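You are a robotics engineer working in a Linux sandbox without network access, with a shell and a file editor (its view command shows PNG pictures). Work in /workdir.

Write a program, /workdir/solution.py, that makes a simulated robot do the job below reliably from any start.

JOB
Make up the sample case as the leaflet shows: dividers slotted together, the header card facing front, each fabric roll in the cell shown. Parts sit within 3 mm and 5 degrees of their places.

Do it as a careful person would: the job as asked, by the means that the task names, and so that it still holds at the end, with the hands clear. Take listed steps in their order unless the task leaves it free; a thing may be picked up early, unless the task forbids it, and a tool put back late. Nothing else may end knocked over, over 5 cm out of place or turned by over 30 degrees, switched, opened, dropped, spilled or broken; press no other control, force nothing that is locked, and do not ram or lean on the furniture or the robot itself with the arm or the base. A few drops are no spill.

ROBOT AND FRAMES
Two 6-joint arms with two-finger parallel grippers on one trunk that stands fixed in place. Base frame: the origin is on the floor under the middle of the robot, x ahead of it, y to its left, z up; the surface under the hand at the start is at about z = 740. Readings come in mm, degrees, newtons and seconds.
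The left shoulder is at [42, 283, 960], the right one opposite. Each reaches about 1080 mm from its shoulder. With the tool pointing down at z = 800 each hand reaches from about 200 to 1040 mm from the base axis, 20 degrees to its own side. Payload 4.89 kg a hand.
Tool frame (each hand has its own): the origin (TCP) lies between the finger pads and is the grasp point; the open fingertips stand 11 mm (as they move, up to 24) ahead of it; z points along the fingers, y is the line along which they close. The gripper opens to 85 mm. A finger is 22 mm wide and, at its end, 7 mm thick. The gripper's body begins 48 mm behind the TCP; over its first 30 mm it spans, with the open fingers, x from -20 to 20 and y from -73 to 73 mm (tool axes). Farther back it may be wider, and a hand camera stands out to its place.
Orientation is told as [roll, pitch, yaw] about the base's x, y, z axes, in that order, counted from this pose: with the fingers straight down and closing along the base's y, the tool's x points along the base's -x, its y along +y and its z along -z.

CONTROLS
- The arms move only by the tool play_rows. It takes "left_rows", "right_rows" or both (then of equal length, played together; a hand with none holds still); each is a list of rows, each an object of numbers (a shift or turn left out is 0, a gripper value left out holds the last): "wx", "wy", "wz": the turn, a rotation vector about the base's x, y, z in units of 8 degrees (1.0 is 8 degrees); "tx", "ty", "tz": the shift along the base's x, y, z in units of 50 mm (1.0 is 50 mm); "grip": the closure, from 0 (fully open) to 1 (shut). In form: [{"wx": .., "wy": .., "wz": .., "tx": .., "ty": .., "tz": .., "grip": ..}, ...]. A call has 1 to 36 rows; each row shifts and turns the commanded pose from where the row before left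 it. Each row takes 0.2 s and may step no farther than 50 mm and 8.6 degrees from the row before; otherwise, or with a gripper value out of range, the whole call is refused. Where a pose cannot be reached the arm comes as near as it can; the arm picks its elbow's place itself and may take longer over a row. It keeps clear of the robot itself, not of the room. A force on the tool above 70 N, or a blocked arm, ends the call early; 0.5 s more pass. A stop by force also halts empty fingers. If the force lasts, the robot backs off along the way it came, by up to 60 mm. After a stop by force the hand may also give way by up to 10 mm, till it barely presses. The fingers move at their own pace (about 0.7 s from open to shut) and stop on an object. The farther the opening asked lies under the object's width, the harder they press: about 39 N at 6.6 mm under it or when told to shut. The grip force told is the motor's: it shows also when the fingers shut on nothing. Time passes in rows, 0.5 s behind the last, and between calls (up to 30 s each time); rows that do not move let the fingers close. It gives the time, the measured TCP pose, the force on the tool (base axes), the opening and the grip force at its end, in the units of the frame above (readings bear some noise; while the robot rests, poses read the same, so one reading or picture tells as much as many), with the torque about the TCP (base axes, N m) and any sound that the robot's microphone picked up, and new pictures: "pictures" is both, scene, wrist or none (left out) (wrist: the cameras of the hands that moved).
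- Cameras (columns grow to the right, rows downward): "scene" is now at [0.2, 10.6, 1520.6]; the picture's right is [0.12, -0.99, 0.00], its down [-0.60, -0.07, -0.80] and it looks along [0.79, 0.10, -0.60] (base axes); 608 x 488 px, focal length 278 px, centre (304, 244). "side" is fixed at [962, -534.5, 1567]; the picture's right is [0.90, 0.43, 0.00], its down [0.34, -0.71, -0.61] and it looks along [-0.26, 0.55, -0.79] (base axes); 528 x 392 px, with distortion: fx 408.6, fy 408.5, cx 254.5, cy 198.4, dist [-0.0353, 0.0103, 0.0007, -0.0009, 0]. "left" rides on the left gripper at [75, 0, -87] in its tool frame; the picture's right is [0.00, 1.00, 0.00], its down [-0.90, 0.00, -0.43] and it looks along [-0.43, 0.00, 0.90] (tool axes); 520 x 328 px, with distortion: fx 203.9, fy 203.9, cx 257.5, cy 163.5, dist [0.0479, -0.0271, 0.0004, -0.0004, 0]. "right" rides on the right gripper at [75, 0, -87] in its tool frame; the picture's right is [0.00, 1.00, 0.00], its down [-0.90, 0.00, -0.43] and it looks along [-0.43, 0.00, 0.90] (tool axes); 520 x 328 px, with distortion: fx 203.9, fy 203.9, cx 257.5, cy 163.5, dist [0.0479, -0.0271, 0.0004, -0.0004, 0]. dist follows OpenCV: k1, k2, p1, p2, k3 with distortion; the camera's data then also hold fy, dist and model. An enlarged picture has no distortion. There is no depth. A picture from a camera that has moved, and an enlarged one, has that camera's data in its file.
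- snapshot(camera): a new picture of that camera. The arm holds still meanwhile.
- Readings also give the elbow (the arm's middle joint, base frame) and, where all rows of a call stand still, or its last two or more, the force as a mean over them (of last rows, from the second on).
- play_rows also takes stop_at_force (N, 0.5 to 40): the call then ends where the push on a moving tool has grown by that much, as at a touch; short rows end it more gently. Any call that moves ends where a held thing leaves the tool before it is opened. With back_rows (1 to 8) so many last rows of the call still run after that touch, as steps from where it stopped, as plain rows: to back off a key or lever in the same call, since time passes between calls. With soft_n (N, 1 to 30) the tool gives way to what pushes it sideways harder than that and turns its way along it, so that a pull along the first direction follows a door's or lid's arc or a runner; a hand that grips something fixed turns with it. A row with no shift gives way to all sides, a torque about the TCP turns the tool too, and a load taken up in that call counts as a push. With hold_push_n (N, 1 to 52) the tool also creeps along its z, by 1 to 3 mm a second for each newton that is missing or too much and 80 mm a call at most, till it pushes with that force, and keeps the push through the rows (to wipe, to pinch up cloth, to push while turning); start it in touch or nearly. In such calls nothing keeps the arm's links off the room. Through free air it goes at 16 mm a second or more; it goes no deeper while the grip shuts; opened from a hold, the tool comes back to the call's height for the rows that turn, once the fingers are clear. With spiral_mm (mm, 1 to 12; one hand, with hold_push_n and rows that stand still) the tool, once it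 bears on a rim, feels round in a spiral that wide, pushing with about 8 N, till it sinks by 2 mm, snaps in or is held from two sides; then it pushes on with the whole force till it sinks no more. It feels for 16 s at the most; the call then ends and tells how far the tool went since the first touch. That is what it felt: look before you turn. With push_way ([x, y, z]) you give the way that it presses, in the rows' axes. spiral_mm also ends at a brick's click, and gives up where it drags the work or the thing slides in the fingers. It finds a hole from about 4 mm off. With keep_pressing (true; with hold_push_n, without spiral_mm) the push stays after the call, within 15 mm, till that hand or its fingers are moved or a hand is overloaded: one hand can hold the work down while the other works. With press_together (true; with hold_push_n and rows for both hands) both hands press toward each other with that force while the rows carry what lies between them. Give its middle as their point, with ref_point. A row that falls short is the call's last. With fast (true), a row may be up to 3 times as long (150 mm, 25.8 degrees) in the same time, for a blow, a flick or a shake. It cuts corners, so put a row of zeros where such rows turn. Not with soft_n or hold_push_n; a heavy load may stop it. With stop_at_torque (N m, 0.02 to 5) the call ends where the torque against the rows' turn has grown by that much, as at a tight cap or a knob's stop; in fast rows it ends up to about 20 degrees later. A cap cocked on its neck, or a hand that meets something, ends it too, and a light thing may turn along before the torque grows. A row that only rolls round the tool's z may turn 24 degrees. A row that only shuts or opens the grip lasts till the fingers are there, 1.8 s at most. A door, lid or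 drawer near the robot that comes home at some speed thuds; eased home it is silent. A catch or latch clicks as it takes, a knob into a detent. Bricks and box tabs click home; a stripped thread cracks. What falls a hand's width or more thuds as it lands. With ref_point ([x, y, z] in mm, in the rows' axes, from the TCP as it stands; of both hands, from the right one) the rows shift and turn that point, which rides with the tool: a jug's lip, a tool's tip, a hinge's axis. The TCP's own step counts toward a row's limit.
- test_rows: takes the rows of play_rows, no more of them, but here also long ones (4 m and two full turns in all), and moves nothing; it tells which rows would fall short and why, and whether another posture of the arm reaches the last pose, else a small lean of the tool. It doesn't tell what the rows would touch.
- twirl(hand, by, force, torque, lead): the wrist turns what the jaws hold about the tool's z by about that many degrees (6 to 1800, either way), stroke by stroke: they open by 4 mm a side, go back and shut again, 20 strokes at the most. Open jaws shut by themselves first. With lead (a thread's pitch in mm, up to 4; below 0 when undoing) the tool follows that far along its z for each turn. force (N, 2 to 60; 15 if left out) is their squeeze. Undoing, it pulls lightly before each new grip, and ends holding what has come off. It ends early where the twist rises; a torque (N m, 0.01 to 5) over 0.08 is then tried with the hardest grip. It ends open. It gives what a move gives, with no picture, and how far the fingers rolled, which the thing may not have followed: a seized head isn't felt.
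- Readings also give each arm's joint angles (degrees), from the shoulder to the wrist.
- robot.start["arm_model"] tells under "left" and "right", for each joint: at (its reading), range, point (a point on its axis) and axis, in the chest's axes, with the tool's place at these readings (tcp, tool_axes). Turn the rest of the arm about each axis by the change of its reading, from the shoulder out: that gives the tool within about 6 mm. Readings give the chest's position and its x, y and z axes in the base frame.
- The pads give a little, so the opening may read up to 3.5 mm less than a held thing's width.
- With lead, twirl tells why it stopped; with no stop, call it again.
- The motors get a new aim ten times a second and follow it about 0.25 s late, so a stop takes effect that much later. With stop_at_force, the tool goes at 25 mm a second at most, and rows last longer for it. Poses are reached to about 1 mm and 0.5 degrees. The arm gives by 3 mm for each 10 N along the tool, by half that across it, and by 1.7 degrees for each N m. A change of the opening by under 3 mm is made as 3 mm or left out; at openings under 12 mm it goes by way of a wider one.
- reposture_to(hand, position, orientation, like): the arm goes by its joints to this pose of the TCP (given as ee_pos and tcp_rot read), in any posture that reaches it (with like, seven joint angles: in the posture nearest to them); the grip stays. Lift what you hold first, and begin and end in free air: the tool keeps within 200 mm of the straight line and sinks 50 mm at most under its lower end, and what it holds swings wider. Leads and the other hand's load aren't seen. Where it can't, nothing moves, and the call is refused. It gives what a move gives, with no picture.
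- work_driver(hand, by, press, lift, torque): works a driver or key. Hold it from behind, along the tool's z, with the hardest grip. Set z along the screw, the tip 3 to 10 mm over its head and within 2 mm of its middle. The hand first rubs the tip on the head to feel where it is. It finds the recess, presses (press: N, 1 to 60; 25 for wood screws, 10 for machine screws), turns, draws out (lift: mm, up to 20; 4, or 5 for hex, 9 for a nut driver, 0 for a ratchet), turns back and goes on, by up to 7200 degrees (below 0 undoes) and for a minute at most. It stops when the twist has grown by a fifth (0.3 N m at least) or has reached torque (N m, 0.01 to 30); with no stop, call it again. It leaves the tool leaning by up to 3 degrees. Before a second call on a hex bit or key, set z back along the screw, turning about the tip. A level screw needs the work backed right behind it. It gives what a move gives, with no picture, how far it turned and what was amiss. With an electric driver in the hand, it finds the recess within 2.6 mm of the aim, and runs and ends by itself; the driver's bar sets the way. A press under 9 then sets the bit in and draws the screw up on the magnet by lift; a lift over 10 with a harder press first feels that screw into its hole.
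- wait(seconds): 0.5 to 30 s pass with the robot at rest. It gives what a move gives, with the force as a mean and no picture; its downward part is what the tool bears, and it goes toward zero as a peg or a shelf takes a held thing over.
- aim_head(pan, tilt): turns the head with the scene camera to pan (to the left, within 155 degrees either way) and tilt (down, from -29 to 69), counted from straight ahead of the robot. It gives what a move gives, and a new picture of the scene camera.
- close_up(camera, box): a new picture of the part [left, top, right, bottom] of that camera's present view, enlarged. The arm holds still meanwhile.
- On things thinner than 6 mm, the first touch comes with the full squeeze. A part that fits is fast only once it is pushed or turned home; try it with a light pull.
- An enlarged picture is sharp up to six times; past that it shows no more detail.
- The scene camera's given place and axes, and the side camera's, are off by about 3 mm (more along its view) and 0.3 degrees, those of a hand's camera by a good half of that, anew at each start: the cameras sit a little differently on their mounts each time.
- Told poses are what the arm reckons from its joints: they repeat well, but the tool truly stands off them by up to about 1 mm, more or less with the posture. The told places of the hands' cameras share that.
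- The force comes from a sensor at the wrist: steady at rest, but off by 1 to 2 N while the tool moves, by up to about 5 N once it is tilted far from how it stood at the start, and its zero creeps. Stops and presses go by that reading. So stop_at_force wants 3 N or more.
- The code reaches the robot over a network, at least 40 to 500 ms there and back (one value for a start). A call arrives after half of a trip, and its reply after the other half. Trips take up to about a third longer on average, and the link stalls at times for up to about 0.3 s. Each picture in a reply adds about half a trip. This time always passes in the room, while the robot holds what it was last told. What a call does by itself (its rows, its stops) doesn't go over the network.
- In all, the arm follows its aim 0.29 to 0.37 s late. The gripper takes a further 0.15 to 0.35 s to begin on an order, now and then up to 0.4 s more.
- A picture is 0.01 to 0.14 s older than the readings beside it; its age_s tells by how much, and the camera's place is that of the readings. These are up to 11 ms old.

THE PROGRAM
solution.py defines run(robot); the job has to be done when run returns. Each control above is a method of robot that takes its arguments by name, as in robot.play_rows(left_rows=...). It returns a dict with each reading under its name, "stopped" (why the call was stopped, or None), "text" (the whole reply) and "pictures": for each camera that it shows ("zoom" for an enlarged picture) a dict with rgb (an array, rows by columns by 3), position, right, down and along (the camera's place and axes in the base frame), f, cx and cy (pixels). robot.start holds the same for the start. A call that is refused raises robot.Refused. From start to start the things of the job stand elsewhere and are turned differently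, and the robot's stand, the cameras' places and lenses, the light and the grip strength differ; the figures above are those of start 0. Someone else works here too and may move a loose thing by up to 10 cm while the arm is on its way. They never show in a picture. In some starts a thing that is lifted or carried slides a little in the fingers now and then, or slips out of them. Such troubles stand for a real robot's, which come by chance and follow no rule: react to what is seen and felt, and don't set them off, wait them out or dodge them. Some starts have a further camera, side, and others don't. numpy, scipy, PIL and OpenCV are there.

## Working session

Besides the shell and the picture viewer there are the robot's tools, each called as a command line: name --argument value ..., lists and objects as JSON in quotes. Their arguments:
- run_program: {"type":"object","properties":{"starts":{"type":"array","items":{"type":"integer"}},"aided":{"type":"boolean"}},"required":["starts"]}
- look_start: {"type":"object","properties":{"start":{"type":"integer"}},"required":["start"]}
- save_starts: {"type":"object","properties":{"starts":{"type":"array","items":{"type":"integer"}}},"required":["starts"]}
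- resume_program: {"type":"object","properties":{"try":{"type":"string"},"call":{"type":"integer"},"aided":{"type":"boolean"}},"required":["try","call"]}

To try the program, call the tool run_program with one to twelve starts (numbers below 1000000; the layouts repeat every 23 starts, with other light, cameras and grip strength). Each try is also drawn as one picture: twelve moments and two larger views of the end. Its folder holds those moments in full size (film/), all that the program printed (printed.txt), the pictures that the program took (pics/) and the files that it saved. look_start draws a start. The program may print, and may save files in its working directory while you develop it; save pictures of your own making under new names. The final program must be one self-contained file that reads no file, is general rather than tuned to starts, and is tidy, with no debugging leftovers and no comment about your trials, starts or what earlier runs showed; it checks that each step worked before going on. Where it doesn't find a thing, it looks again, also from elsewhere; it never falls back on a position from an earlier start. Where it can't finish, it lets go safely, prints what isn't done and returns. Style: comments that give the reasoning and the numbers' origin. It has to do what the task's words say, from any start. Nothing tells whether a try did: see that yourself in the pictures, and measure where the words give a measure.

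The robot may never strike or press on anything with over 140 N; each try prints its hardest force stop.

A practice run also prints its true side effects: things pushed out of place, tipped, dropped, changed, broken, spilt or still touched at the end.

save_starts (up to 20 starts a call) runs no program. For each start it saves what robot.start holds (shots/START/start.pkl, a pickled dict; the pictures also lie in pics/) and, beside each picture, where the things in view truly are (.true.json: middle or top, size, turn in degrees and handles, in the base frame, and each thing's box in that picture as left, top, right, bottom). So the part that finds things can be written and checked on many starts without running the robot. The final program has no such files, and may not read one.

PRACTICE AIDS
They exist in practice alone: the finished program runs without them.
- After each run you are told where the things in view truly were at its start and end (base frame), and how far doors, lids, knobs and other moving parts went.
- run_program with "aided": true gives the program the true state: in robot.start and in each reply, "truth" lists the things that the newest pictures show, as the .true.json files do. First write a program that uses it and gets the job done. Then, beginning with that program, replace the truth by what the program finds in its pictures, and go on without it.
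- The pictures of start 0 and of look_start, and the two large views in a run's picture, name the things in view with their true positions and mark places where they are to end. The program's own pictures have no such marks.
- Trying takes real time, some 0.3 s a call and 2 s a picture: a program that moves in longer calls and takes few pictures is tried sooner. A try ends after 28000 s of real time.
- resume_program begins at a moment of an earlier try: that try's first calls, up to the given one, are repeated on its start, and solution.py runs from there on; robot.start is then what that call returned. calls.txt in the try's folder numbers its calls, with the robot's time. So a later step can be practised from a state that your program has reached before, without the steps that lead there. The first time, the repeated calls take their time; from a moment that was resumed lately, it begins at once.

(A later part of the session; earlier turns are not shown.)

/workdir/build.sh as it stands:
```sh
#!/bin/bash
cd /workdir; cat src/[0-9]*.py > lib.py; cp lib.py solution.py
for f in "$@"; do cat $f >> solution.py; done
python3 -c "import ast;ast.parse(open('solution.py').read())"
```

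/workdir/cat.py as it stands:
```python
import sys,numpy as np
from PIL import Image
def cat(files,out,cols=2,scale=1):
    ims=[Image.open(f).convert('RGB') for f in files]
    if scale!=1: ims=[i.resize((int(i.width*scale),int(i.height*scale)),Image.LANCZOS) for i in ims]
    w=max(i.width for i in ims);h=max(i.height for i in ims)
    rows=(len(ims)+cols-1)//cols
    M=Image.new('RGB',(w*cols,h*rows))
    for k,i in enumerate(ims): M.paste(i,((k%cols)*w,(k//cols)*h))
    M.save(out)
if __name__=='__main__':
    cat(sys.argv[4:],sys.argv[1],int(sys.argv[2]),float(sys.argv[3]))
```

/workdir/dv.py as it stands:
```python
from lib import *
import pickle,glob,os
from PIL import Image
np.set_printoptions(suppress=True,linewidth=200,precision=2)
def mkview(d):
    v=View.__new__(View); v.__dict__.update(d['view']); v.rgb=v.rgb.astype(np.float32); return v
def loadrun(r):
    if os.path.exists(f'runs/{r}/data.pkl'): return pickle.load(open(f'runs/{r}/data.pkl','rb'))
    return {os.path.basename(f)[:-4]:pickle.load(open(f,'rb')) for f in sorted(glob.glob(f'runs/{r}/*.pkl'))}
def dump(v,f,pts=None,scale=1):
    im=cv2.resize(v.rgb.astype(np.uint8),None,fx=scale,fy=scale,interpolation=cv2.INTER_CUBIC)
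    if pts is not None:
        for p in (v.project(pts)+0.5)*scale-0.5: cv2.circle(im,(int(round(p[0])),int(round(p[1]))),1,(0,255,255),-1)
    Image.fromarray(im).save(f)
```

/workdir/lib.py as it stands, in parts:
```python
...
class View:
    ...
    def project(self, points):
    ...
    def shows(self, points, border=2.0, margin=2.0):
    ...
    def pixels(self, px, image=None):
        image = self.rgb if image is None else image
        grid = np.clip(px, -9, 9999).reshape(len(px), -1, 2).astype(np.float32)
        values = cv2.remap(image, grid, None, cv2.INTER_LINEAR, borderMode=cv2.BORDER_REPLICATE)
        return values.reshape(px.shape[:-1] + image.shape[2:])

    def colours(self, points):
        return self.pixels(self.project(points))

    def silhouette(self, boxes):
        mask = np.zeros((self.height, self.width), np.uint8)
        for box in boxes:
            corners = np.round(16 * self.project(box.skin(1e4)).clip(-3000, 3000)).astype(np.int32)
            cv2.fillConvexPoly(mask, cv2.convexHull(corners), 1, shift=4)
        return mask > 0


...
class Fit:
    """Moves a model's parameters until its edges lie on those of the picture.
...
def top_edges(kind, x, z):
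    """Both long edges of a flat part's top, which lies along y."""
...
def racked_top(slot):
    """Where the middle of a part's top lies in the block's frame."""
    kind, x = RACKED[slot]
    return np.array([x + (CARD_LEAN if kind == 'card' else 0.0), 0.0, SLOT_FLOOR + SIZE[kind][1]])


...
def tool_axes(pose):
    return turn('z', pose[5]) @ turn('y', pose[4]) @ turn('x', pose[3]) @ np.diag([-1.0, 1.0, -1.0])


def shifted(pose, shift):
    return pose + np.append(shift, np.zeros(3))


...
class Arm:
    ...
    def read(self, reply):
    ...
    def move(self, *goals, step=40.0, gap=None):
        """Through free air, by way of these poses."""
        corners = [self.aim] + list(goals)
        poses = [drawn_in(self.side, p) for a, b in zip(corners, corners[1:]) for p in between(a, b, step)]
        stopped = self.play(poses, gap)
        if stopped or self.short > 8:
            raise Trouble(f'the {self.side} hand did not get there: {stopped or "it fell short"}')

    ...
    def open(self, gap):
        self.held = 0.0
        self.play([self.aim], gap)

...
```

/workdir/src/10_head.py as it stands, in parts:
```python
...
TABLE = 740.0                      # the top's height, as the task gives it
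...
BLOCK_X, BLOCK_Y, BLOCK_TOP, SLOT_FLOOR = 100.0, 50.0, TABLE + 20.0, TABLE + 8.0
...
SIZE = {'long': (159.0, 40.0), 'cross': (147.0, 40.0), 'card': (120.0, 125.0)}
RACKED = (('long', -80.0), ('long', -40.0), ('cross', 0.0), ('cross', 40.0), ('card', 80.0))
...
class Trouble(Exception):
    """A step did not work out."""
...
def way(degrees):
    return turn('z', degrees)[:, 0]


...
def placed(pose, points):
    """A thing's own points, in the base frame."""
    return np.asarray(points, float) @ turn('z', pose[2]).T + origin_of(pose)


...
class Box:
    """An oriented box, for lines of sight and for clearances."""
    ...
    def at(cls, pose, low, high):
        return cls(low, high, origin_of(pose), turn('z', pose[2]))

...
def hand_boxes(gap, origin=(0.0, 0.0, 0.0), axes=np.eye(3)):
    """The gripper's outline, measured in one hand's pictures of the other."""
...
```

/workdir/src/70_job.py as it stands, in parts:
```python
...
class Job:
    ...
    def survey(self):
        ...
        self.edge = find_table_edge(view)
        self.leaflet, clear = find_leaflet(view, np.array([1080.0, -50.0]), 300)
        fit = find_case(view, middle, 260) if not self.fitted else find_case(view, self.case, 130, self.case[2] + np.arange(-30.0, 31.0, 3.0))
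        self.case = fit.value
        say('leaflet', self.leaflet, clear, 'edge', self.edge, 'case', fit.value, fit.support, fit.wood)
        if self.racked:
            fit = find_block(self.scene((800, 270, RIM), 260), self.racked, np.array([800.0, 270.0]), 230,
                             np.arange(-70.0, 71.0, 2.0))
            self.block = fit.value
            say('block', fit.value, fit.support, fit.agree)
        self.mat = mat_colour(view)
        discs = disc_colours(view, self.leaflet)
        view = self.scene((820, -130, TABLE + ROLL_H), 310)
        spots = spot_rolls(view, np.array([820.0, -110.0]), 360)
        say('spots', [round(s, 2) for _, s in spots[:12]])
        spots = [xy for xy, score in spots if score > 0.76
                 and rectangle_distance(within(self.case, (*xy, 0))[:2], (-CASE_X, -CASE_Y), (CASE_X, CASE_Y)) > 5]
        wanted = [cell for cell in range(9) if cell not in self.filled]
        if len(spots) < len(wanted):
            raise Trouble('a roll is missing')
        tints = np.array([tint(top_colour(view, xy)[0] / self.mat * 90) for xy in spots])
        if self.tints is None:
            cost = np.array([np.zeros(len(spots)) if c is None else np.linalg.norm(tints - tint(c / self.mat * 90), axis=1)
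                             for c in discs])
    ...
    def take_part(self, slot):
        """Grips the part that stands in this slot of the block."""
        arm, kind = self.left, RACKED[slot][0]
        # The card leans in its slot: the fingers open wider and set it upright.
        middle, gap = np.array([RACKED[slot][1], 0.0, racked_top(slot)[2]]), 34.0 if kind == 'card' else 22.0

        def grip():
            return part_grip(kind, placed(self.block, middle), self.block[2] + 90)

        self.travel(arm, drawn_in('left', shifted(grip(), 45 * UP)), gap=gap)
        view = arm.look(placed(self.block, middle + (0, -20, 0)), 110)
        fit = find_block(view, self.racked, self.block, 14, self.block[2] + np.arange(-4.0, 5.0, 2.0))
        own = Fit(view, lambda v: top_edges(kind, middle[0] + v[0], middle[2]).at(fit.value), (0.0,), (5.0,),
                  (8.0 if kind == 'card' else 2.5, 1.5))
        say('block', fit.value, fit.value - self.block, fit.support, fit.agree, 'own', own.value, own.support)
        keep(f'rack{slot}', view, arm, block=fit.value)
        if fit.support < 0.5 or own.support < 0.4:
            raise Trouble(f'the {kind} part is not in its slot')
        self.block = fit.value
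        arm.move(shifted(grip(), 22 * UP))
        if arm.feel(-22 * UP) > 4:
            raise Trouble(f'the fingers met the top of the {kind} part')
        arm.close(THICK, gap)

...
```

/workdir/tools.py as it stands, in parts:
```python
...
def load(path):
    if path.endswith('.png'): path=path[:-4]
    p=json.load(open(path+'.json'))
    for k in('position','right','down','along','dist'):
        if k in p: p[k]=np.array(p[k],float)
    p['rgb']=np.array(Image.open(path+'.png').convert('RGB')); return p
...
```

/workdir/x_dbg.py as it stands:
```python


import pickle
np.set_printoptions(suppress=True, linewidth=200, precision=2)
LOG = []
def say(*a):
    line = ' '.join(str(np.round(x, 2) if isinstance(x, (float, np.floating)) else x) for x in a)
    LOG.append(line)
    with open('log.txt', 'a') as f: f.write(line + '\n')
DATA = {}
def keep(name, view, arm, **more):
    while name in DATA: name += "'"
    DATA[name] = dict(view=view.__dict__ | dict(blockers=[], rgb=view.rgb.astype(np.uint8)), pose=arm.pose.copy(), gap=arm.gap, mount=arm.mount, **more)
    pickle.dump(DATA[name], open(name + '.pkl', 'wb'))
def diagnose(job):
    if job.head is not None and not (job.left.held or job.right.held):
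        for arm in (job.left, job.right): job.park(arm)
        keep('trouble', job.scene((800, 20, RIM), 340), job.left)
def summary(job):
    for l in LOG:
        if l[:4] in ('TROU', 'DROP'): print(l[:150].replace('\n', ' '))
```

```bash
cd /workdir && ls runs | tail -12; for s in 47 48 50 51; do echo "== $s"; ls runs/010_start$s; tail -n 14 runs/010_start$s/log.txt | cut -c1-200; done
```

```text
007_start41
007_start45
008_start26
008_start29
009_start26
009_start31
010_start46
010_start47
010_start48
010_start49
010_start50
010_start51
== 47
calls.txt
film
film.png
held0.pkl
held1.pkl
log.txt
pics
printed.txt
rack0.pkl
rack1.pkl
rack4'''.pkl
rack4''.pkl
rack4'.pkl
rack4.pkl
seated1.pkl
seated2.pkl
solution.py
trouble'''.pkl
trouble''.pkl
trouble'.pkl
trouble.pkl
block [867.84 242.04   0.36] 0.78 1.0
spots [0.97, 0.95, 0.94, 0.93, 0.93, 0.91, 0.89, 0.89, 0.86, 0.58, 0.58, 0.57]
block [871.94 242.69   0.32] [ 4.1   0.65 -0.03] 0.63 1.0 own [1.49] 0.29
TROUBLE fit_part (('card', 77.0, 0.0, 90.0), 4) the card part is not in its slot
leaflet [1022.  -71.    0.] 0.77 edge 566.5 case [785.05  23.61   2.9   -2.82] 0.99 1.0
block [867.85 242.07   0.37] 0.77 1.0
spots [0.97, 0.95, 0.94, 0.93, 0.92, 0.91, 0.89, 0.89, 0.86, 0.59, 0.58, 0.57]
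block [871.83 242.97   0.34] [ 3.98  0.9  -0.04] 0.75 1.0 own [-2.98] 0.34
TROUBLE fit_part (('card', 77.0, 0.0, 90.0), 4) the card part is not in its slot
leaflet [1031.49  -66.17   -4.  ] 0.77 edge 566.5 case [785.09  23.64   2.89  -2.86] 0.99 1.0
block [867.85 242.15   0.37] 0.78 1.0
spots [0.97, 0.95, 0.94, 0.93, 0.93, 0.91, 0.89, 0.89, 0.85, 0.59, 0.59, 0.57]
block [871.74 242.73   0.26] [ 3.89  0.57 -0.11] 0.74 1.0 own [1.42] 0.29
TROUBLE fit_part (('card', 77.0, 0.0, 90.0), 4) the card part is not in its slot
== 48
calls.txt
film
film.png
log.txt
pics
printed.txt
solution.py
leaflet [992.  28.   0.] 0.84 edge 562.0 case [ 831.68  129.97 -179.41    4.5 ] 0.93 1.0
block [840.56 359.47 -21.88] 0.86 1.0
spots [0.95, 0.95, 0.92, 0.91, 0.9, 0.87, 0.85, 0.84, 0.76, 0.63, 0.62, 0.61]
== 50
calls.txt
film
film.png
held0.pkl
held1.pkl
log.txt
pics
printed.txt
rack0.pkl
rack1.pkl
rack4'''.pkl
rack4''.pkl
rack4'.pkl
rack4.pkl
seated1.pkl
seated2.pkl
solution.py
trouble'''.pkl
trouble''.pkl
trouble'.pkl
trouble.pkl
block [852.75 203.55  14.41] 0.79 1.0
spots [0.96, 0.93, 0.93, 0.92, 0.91, 0.91, 0.9, 0.87, 0.87, 0.63, 0.59, 0.57]
block [853.82 202.99  14.65] [ 1.07 -0.56  0.25] 0.76 1.0 own [-0.84] 0.34
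TROUBLE fit_part (('card', 77.0, 0.0, 90.0), 4) the card part is not in its slot
leaflet [1027.61 -146.4    12.  ] 0.91 edge 615.0 case [831.91 -19.82   6.94  -2.21] 0.94 1.0
block [852.74 203.56  14.41] 0.79 1.0
spots [0.96, 0.93, 0.92, 0.92, 0.91, 0.91, 0.9, 0.87, 0.87, 0.63, 0.58, 0.56]
block [854.07 203.19  14.62] [ 1.33 -0.37  0.21] 0.75 1.0 own [-0.68] 0.36
TROUBLE fit_part (('card', 77.0, 0.0, 90.0), 4) the card part is not in its slot
leaflet [1027.61 -146.4    12.  ] 0.91 edge 615.0 case [831.9  -19.82   6.94  -2.2 ] 0.94 1.0
block [852.74 203.55  14.41] 0.79 1.0
spots [0.96, 0.93, 0.93, 0.92, 0.91, 0.91, 0.9, 0.87, 0.87, 0.64, 0.58, 0.57]
block [853.77 203.05  14.72] [ 1.03 -0.5   0.31] 0.77 0.98 own [-0.83] 0.34
TROUBLE fit_part (('card', 77.0, 0.0, 90.0), 4) the card part is not in its slot
== 51
calls.txt
film
film.png
held0.pkl
held1.pkl
log.txt
pics
printed.txt
rack0.pkl
rack1.pkl
rack4.pkl
seated1.pkl
seated2.pkl
solution.py
trouble'''.pkl
trouble''.pkl
trouble'.pkl
trouble.pkl
block [775.96 275.65   9.53] [-0.29 -0.31 -0.  ] 1.0 1.0 own [-0.77] 0.34
TROUBLE fit_part (('card', 77.0, 0.0, 90.0), 4) the card part is not in its slot
leaflet [1085.   94.    0.] 0.88 edge 614.0 case [868.24  68.41  11.47  -2.34] 0.98 1.0
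block [776.23 274.86   9.27] 0.86 1.0
spots [0.93, 0.93, 0.91, 0.9, 0.9, 0.9, 0.89, 0.84, 0.76, 0.61, 0.6, 0.6]
TROUBLE fit_part (('card', 77.0, 0.0, 90.0), 4) a roll is missing
leaflet [1085.   94.    0.] 0.89 edge 614.0 case [868.32  68.41  11.51  -2.39] 0.98 1.0
block [776.23 274.84   9.26] 0.86 1.0
spots [0.93, 0.93, 0.91, 0.91, 0.9, 0.89, 0.88, 0.85, 0.76, 0.6, 0.6, 0.59]
TROUBLE fit_part (('card', 77.0, 0.0, 90.0), 4) a roll is missing
leaflet [1085.   94.    0.] 0.88 edge 614.0 case [868.32  68.42  11.52  -2.38] 0.98 1.0
block [776.23 274.88   9.3 ] 0.86 1.0
spots [0.93, 0.93, 0.91, 0.91, 0.9, 0.9, 0.88, 0.84, 0.76, 0.62, 0.62, 0.59]
TROUBLE fit_part (('card', 77.0, 0.0, 90.0), 4) a roll is missing
```

```bash
cd /workdir && cut -c1-170 runs/010_start49/log.txt
```

```text
leaflet [1052.  106.    0.] 0.91 edge 560.0 case [849.35 100.75  -0.49  -0.24] 0.97 1.0
block [908.31 329.45 -33.42] 0.91 0.83
spots [0.97, 0.96, 0.91, 0.91, 0.91, 0.9, 0.9, 0.89, 0.86, 0.67, 0.59, 0.58]
first [853.47 104.44  -0.39  -3.56] [4.12 3.69 0.  ] 0.98
mount left [-0.2   0.72 -3.82 -0.07 -0.07 -0.04] [852.43 105.09  -0.46   0.  ] 0.99
block [910.77 333.15 -33.41] [-1.66  0.01  0.01] 0.81 1.0 own [-0.38] 1.0
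see_case [852.26 105.21  -0.45   0.13] [-0.17  0.12  0.01] support 0.98 234
held long [ 0.5  -0.53  0.  ] -0.06
low hover [ 0.18  0.13 -0.39  0.1   0.1  -0.01]
long inserted [ 0.18 -0.07 -0.49  0.   -0.3  -0.01] [0.  0.  1.8]
see_case [852.24 104.99  -0.49   0.23] [-0.03 -0.22 -0.05] support 0.92 286
seated long [1.19 1.2 ] 1.0 48 [0.16 0.28]
block [824.   389.95 -33.47] [ 0.87 -1.02 -0.06] 0.77 1.0 own [-0.41] 1.0
see_case [852.51 104.96  -0.41   0.19] [ 0.27 -0.03  0.08] support 0.98 285
held long [ 0.2  -0.42  0.  ] -0.03
low hover [ 0.31 -0.27 -1.45  0.    0.1   0.29]
long inserted [ 0.11  0.23 -0.95  0.    0.1   0.29] [0.  0.5 2.4]
see_case [853.01 104.87  -0.46   0.11] [ 0.51 -0.09 -0.05] support 0.9 328
seated long [0.88 0.27] 1.0 48 [0.16 0.29]
block [824.31 390.92 -33.45] [0.31 0.97 0.02] 0.98 1.0 own [-5.99] 0.93
see_case [852.8  105.91  -0.33  -0.04] [-0.22  1.04  0.13] support 0.97 284
held card [-0.8  -0.59  0.  ] 0.02
low hover [-0.68 -0.08 -1.14 -0.1   0.    0.05]
card inserted [ 0.92  0.53 -1.44 -0.2   0.    0.05] [-2.1  2.5  0.8]
see_case [852.74 105.64  -0.35  -0.1 ] [-0.06 -0.27 -0.02] support 0.96 244
seated card [0.43 0.66] 0.78 41 [0.16 0.26]
block [823.9  390.35 -33.64] [-0.42 -0.57 -0.19] 0.91 1.0 own [0.04] 1.0
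see_case [852.9  105.23  -0.36   0.16] [ 0.17 -0.4  -0.01] support 0.86 276
held cross [0.5  0.28 0.  ] 0.05
low hover [ 0.24  0.41 -1.32  0.   -0.1   0.01]
cross inserted [-0.76  0.01 33.68  0.1  -0.6   0.01] [-7.9  1.7  7.9]
low hover [ 1.84 -0.09 -1.12  0.   -0.2   0.01]
cross inserted [ 1.34 -0.49 33.68  0.   -1.    0.01] [-2.1  0.7  6.6]
low hover [-1.76 -0.29 -1.02  0.   -0.2   0.01]
cross inserted [-0.96  0.31  1.38  0.    0.3   0.01] [-0.7  0.6  7.7]
see_case [853.52 105.68  -0.54   0.12] [ 0.62  0.44 -0.18] support 0.83 316
seated cross [-0.01  5.78] 1.0 53 [0.16 0.26]
block [823.44 390.35 -33.56] [-0.46 -0.    0.08] 0.83 1.0 own [0.01] 1.0
see_case [853.4  105.67  -0.49   0.03] [-0.12 -0.01  0.05] support 0.84 315
held cross [-0.3   0.31  0.  ] 0.06
low hover [ 0.52  0.2  -0.99 -0.1  -0.1  -0.05]
cross inserted [-0.28  0.2  -0.49 -0.1   0.1  -0.05] [-0.2  0.7  2.1]
see_case [853.12 105.19  -0.42   0.27] [-0.28 -0.48  0.07] support 0.88 382
seated cross [0.63 1.5 ] 1.0 56 [0.16 0.24]
mount right [ 1.    0.01 -0.77 -0.08 -0.    0.04] [855.22 105.    -0.28   0.  ] 1.0
roll 0 room 8.0 [  0.  -28.   20.8] spot 0.94 fit [ 2.76  1.17 -0.78  0.02 -0.1 ] 0.9 colour 0.0 0.38
held [-3.61 -0.76 -0.13] [ 0.21 -0.89] 0.86
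see_case [854.96 104.91  -0.34   0.11] [-0.26 -0.09 -0.06] support 0.97 261
inserted [ 0.11 -0.26  0.49 -0.2  -0.2   0.04] [-0.1 -0.4  0.4]
see_case [854.96 104.87  -0.27   0.39] [ 0.   -0.04  0.07] support 0.96 284
set [ 1.27  0.98 -0.92] 0.93
roll 1 room 8.0 [  0.   -28.    12.93] spot 0.93 fit [ 2.31  1.04 -0.45 -0.02 -0.05] 0.93 colour 0.01 0.33
held [-0.38 -1.1   0.59] [ 0.21 -0.08] 0.91
see_case [855.13 104.9   -0.19   0.43] [0.17 0.03 0.08] support 0.99 364
inserted [-0.14  0.03  0.35  0.   -0.1  -0.01] [ 0.1 -0.3  2. ]
see_case [854.97 105.01  -0.18   0.76] [-0.16  0.11  0.01] support 0.99 386
set [ 0.02  0.21 -0.79] 0.97
roll 3 room 8.0 [  0.   -28.    23.32] spot 0.96 fit [ 2.54  0.97 -0.35  0.04 -0.09] 0.92 colour 0.07 0.28
held [-0.21 -1.05  1.27] [ 0.81 -0.15] 0.9
see_case [855.32 104.84  -0.14   0.21] [ 0.36 -0.17  0.03] support 0.98 330
inserted [ 0.12 -0.17  0.56  0.   -0.2  -0.06] [ 0.3 -0.8  2.7]
see_case [855.22 104.97  -0.19   0.55] [-0.11  0.13 -0.04] support 0.91 331
set [-0.32  0.   -0.3 ] 0.87
roll 2 room 8.0 [  0.   -28.    40.22] spot 0.93 fit [ 2.26  0.67 -0.45  0.08 -0.01] 0.88 colour 0.02 0.25
held [-0.17 -0.91  1.26] [ 0.12 -0.63] 0.9
see_case [855.11 105.29  -0.2    0.67] [-0.11  0.32 -0.02] support 1.0 382
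inserted [ 0.45 -0.16  0.03  0.   -0.1   0.1 ] [-0.1 -0.7  3.8]
see_case [854.81 105.11  -0.23   0.77] [-0.3  -0.18 -0.03] support 0.98 382
set [ 0.44 -0.05 -0.72] 0.92
roll 4 room 8.0 [  0.   -28.    21.27] spot 0.91 fit [ 2.04  0.47 -0.33  0.   -0.11] 0.93 colour 0.0 0.38
held [-0.61 -1.11  1.71] [ 1.09 -0.32] 0.95
see_case [855.18 104.94  -0.19   0.43] [ 0.38 -0.17  0.04] support 0.98 327
inserted [-0.03  0.53  0.53  0.2   0.4  -0.01] [0.5 0.  0.1]
see_case [855.   104.83  -0.22   0.59] [-0.19 -0.11 -0.03] support 0.98 340
set [-0.75  0.9  -0.66] 0.93
roll 6 room 8.0 [  0.   -28.    23.67] spot 0.96 fit [ 2.81 -0.42 -0.23  0.08 -0.15] 0.91 colour 0.03 0.28
held [-0.82 -0.79  0.08] [-0.25 -0.32] 0.92
see_case [855.   104.86  -0.17   0.35] [0.01 0.03 0.05] support 0.92 296
inserted [-0.39  0.05 -0.37 -0.2   0.   -0.03] [ 0.4 -0.4  0.7]
see_case [854.82 104.83  -0.22   0.35] [-0.18 -0.02 -0.05] support 0.85 274
set [ 0.3  -0.1  -0.45] 0.9
roll 5 room 8.0 [  0.   -28.    18.76] spot 0.87 fit [ 2.83  1.7  -0.58  0.03 -0.08] 0.87 colour 0.01 0.39
held [-0.93 -0.62  0.32] [ 0.18 -0.04] 0.87
see_case [854.92 105.28  -0.21   0.56] [0.1  0.45 0.02] support 0.98 275
inserted [-0.68  0.12  0.21 -0.2  -0.4  -0.29] [ 0.5 -0.3  0.3]
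see_case [854.52 104.97  -0.19   0.6 ] [-0.4  -0.31  0.01] support 0.98 276
set [ 0.23  0.52 -0.81] 0.89
roll 7 room 8.0 [  0.   -28.    13.68] spot 0.94 fit [ 3.6   0.84 -0.66 -0.01 -0.09] 0.91 colour 0.01 0.33
held [-0.83 -0.98  0.96] [ 0.14 -0.23] 0.91
see_case [854.95 105.08  -0.23   0.38] [ 0.44  0.1  -0.03] support 0.93 227
inserted [ 0.24  0.4   0.23 -0.1   0.1   0.33] [0.5 0.1 2.4]
see_case [854.64 105.1   -0.24   0.48] [-0.31  0.02 -0.01] support 0.87 210
set [ 0.42  0.69 -0.61] 0.93
roll 8 room 8.0 [  0.  -28.   25.8] spot 0.94 fit [ 2.61  0.7  -0.24  0.06 -0.11] 0.93 colour 0.04 0.32
held [-1.2  -1.13  1.06] [ 0.53 -0.55] 0.92
see_case [854.83 105.11  -0.27   0.27] [ 0.19  0.01 -0.03] support 0.88 174
inserted [ 0.1   0.    0.47  0.3   0.   -0.13] [ 0.7 -0.3  0.5]
see_case [854.82 105.11  -0.29   0.33] [-0.01  0.   -0.02] support 0.84 163
set [ 0.04  0.93 -0.41] 0.92
```

```bash
cd /workdir && cat > t_r4.py <<'E'
from dv import *
fs=[]
for i,s in enumerate((47,50,51,49)):
    d=loadrun(f'010_start{s}')['rack4']; v=mkview(d)
    pts=top_edges('card',80.0,racked_top(4)[2]).at(d['block']).points
    dump(v,f'v/r{i}.png',pts,1.5); fs.append(f'v/r{i}.png')
    print(d['pose'],d['block'])
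E
python3 t_r4.py && python3 cat.py v/a.png 2 1 v/r0.png v/r1.png v/r2.png v/r3.png
```

```text
[951.2 253.  923.3   0.1  25.2  90.3] [871.39 242.69   0.19]
[928.6 233.4 923.7   0.3  25.1 104.6] [853.93 203.01  14.63]
[852.8 300.3 923.4  -0.1  25.2  99.4] [775.96 275.65   9.53]
[893.3 354.6 923.3  -0.1  25.   56.4] [824.31 390.92 -33.45]
```

View /workdir/v/a.png

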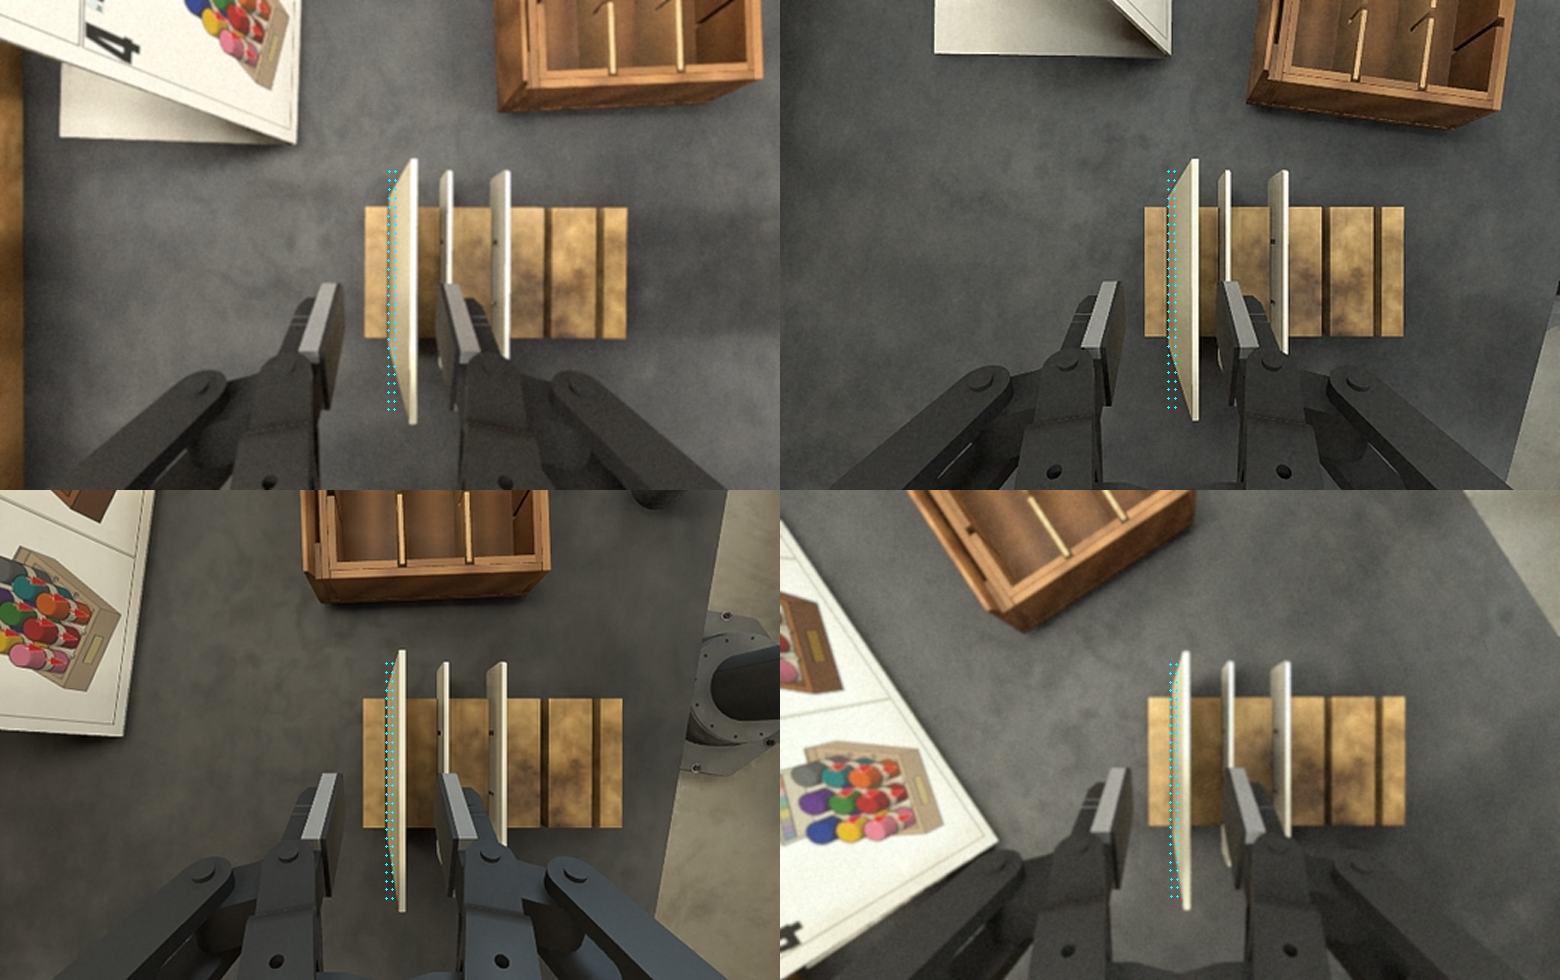

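```bash
cd /workdir && python3 - <<'E'
import re
p='src/70_job.py'; s=open(p).read()
old=s[s.index("        own = Fit(view, lambda v: top_edges(kind, middle[0]"):s.index("        self.block = fit.value\n        arm.move(shifted(grip(), 22")]
new='''        there = part_shows(view, fit.value, slot)
        say('block', fit.value, fit.value - self.block, fit.support, fit.agree, 'there', there)
        keep(f'rack{slot}', view, arm, block=fit.value)
        if fit.support < 0.5 or not there:
            raise Trouble(f'the {kind} part is not in its slot')
'''
s=s.replace(old,new).replace("if score > 0.76","if score > 0.7")
open(p,'w').write(s)
p='src/35_block.py'; s=open(p).read()
s+='''

def part_shows(view, block, slot):
    """Whether a flat part stands in this slot: its ends overhang the block, and
    so show against the mat.  The card may lean by 12 mm either way."""
    kind, x = RACKED[slot]
    half, play = SIZE[kind][0] / 2, 12.0 if kind == 'card' else 2.0
    across, along = np.meshgrid(np.arange(-play, play + 0.1, 0.5), np.arange(8.0 - half, half - 6, 2.0), indexing='ij')
    points = placed(block, np.dstack([x + across, along, 0 * along + racked_top(slot)[2]]))
    beside = [points + side * 4.0 * way(block[2]) for side in (1, -1)]
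    seen = view.shows(points) & view.shows(beside[0]) & view.shows(beside[1])
    brighter = view.colours(points)[..., 0] > 1.15 * np.minimum(*[view.colours(p)[..., 0] for p in beside])
    return ((brighter & seen).sum(1) / np.maximum(seen.sum(1), 8)).max() > 0.8
'''
open(p,'w').write(s)
E
./build.sh x_dbg.py; cat > t_r4.py <<'E'
from dv import *
for r in sorted(glob.glob('runs/010*')):
    for f in sorted(glob.glob(r+'/rack?.pkl')):
        d=pickle.load(open(f,'rb')); v=mkview(d); v.blockers=hand_boxes(d['gap'],d['pose'][:3],tool_axes(d['pose']))[:-2]
        print(f,[int(part_shows(v,d['block'],k)) for k in range(5)])
E
python3 t_r4.py
```

```text
runs/010_start46/rack0.pkl [1, 1, 1, 1, 0]
runs/010_start46/rack1.pkl [1, 1, 1, 1, 0]
runs/010_start46/rack2.pkl [0, 0, 1, 1, 0]
runs/010_start46/rack3.pkl [0, 0, 1, 1, 0]
runs/010_start46/rack4.pkl [0, 0, 1, 1, 1]
runs/010_start47/rack0.pkl [1, 1, 1, 1, 0]
runs/010_start47/rack1.pkl [0, 1, 1, 1, 0]
runs/010_start47/rack4.pkl [0, 0, 1, 1, 1]
runs/010_start49/rack0.pkl [1, 1, 1, 1, 0]
runs/010_start49/rack1.pkl [0, 1, 1, 1, 0]
runs/010_start49/rack2.pkl [1, 1, 1, 1, 0]
runs/010_start49/rack3.pkl [0, 0, 1, 1, 0]
runs/010_start49/rack4.pkl [0, 0, 1, 1, 1]
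runs/010_start50/rack0.pkl [1, 1, 1, 1, 0]
runs/010_start50/rack1.pkl [0, 1, 1, 1, 0]
runs/010_start50/rack4.pkl [0, 0, 1, 1, 1]
runs/010_start51/rack0.pkl [1, 1, 1, 1, 0]
runs/010_start51/rack1.pkl [1, 1, 1, 1, 0]
runs/010_start51/rack4.pkl [0, 0, 1, 1, 1]
```

```bash
cd /workdir && python3 - <<'E'
p='src/35_block.py'; s=open(p).read()
s=s[:s.index("def part_shows")]+'''def part_shows(view, block, slot):
    """Whether a flat part stands in this slot: its ends overhang the block, and
    so show bright against the mat.  The card may lean by 12 mm either way."""
    kind, x = RACKED[slot]
    half, play = SIZE[kind][0] / 2, 12.0 if kind == 'card' else 2.0
    across, along = np.meshgrid(np.arange(-play, play + 0.1, 0.5), np.arange(3.0 - half, half - 2), indexing='ij')
    points = placed(block, np.dstack([x + across, along, 0 * along + racked_top(slot)[2]]))
    behind = view.silhouette([Box.at(block, (-BLOCK_X - 9, -BLOCK_Y - 3, TABLE), (BLOCK_X + 9, BLOCK_Y + 3, BLOCK_TOP))])
    seen = view.shows(points) & (view.pixels(view.project(points), behind.astype(np.float32)) == 0)
    beside = [view.colours(points + side * 4.0 * way(block[2]))[..., 0] for side in (1, -1)]
    brighter = view.colours(points)[..., 0] > 1.3 * np.minimum(*beside)
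    return ((brighter & seen).sum(1) / np.maximum(seen.sum(1), 6)).max() > 0.7
'''
open(p,'w').write(s)
E
./build.sh x_dbg.py; python3 t_r4.py
```

```text
runs/010_start46/rack0.pkl [1, 1, 1, 1, 0]
runs/010_start46/rack1.pkl [0, 1, 1, 1, 0]
runs/010_start46/rack2.pkl [0, 0, 1, 0, 0]
runs/010_start46/rack3.pkl [0, 0, 1, 1, 0]
runs/010_start46/rack4.pkl [0, 0, 1, 1, 1]
runs/010_start47/rack0.pkl [1, 1, 1, 1, 0]
runs/010_start47/rack1.pkl [0, 1, 1, 1, 0]
runs/010_start47/rack4.pkl [0, 0, 1, 1, 1]
runs/010_start49/rack0.pkl [1, 1, 1, 1, 0]
runs/010_start49/rack1.pkl [0, 1, 1, 1, 1]
runs/010_start49/rack2.pkl [0, 0, 1, 0, 0]
runs/010_start49/rack3.pkl [0, 0, 1, 1, 0]
runs/010_start49/rack4.pkl [0, 0, 1, 1, 1]
runs/010_start50/rack0.pkl [1, 1, 1, 1, 0]
runs/010_start50/rack1.pkl [0, 1, 1, 1, 1]
runs/010_start50/rack4.pkl [0, 0, 1, 1, 1]
runs/010_start51/rack0.pkl [1, 1, 1, 1, 0]
runs/010_start51/rack1.pkl [0, 1, 1, 1, 0]
runs/010_start51/rack4.pkl [0, 0, 1, 1, 1]
```

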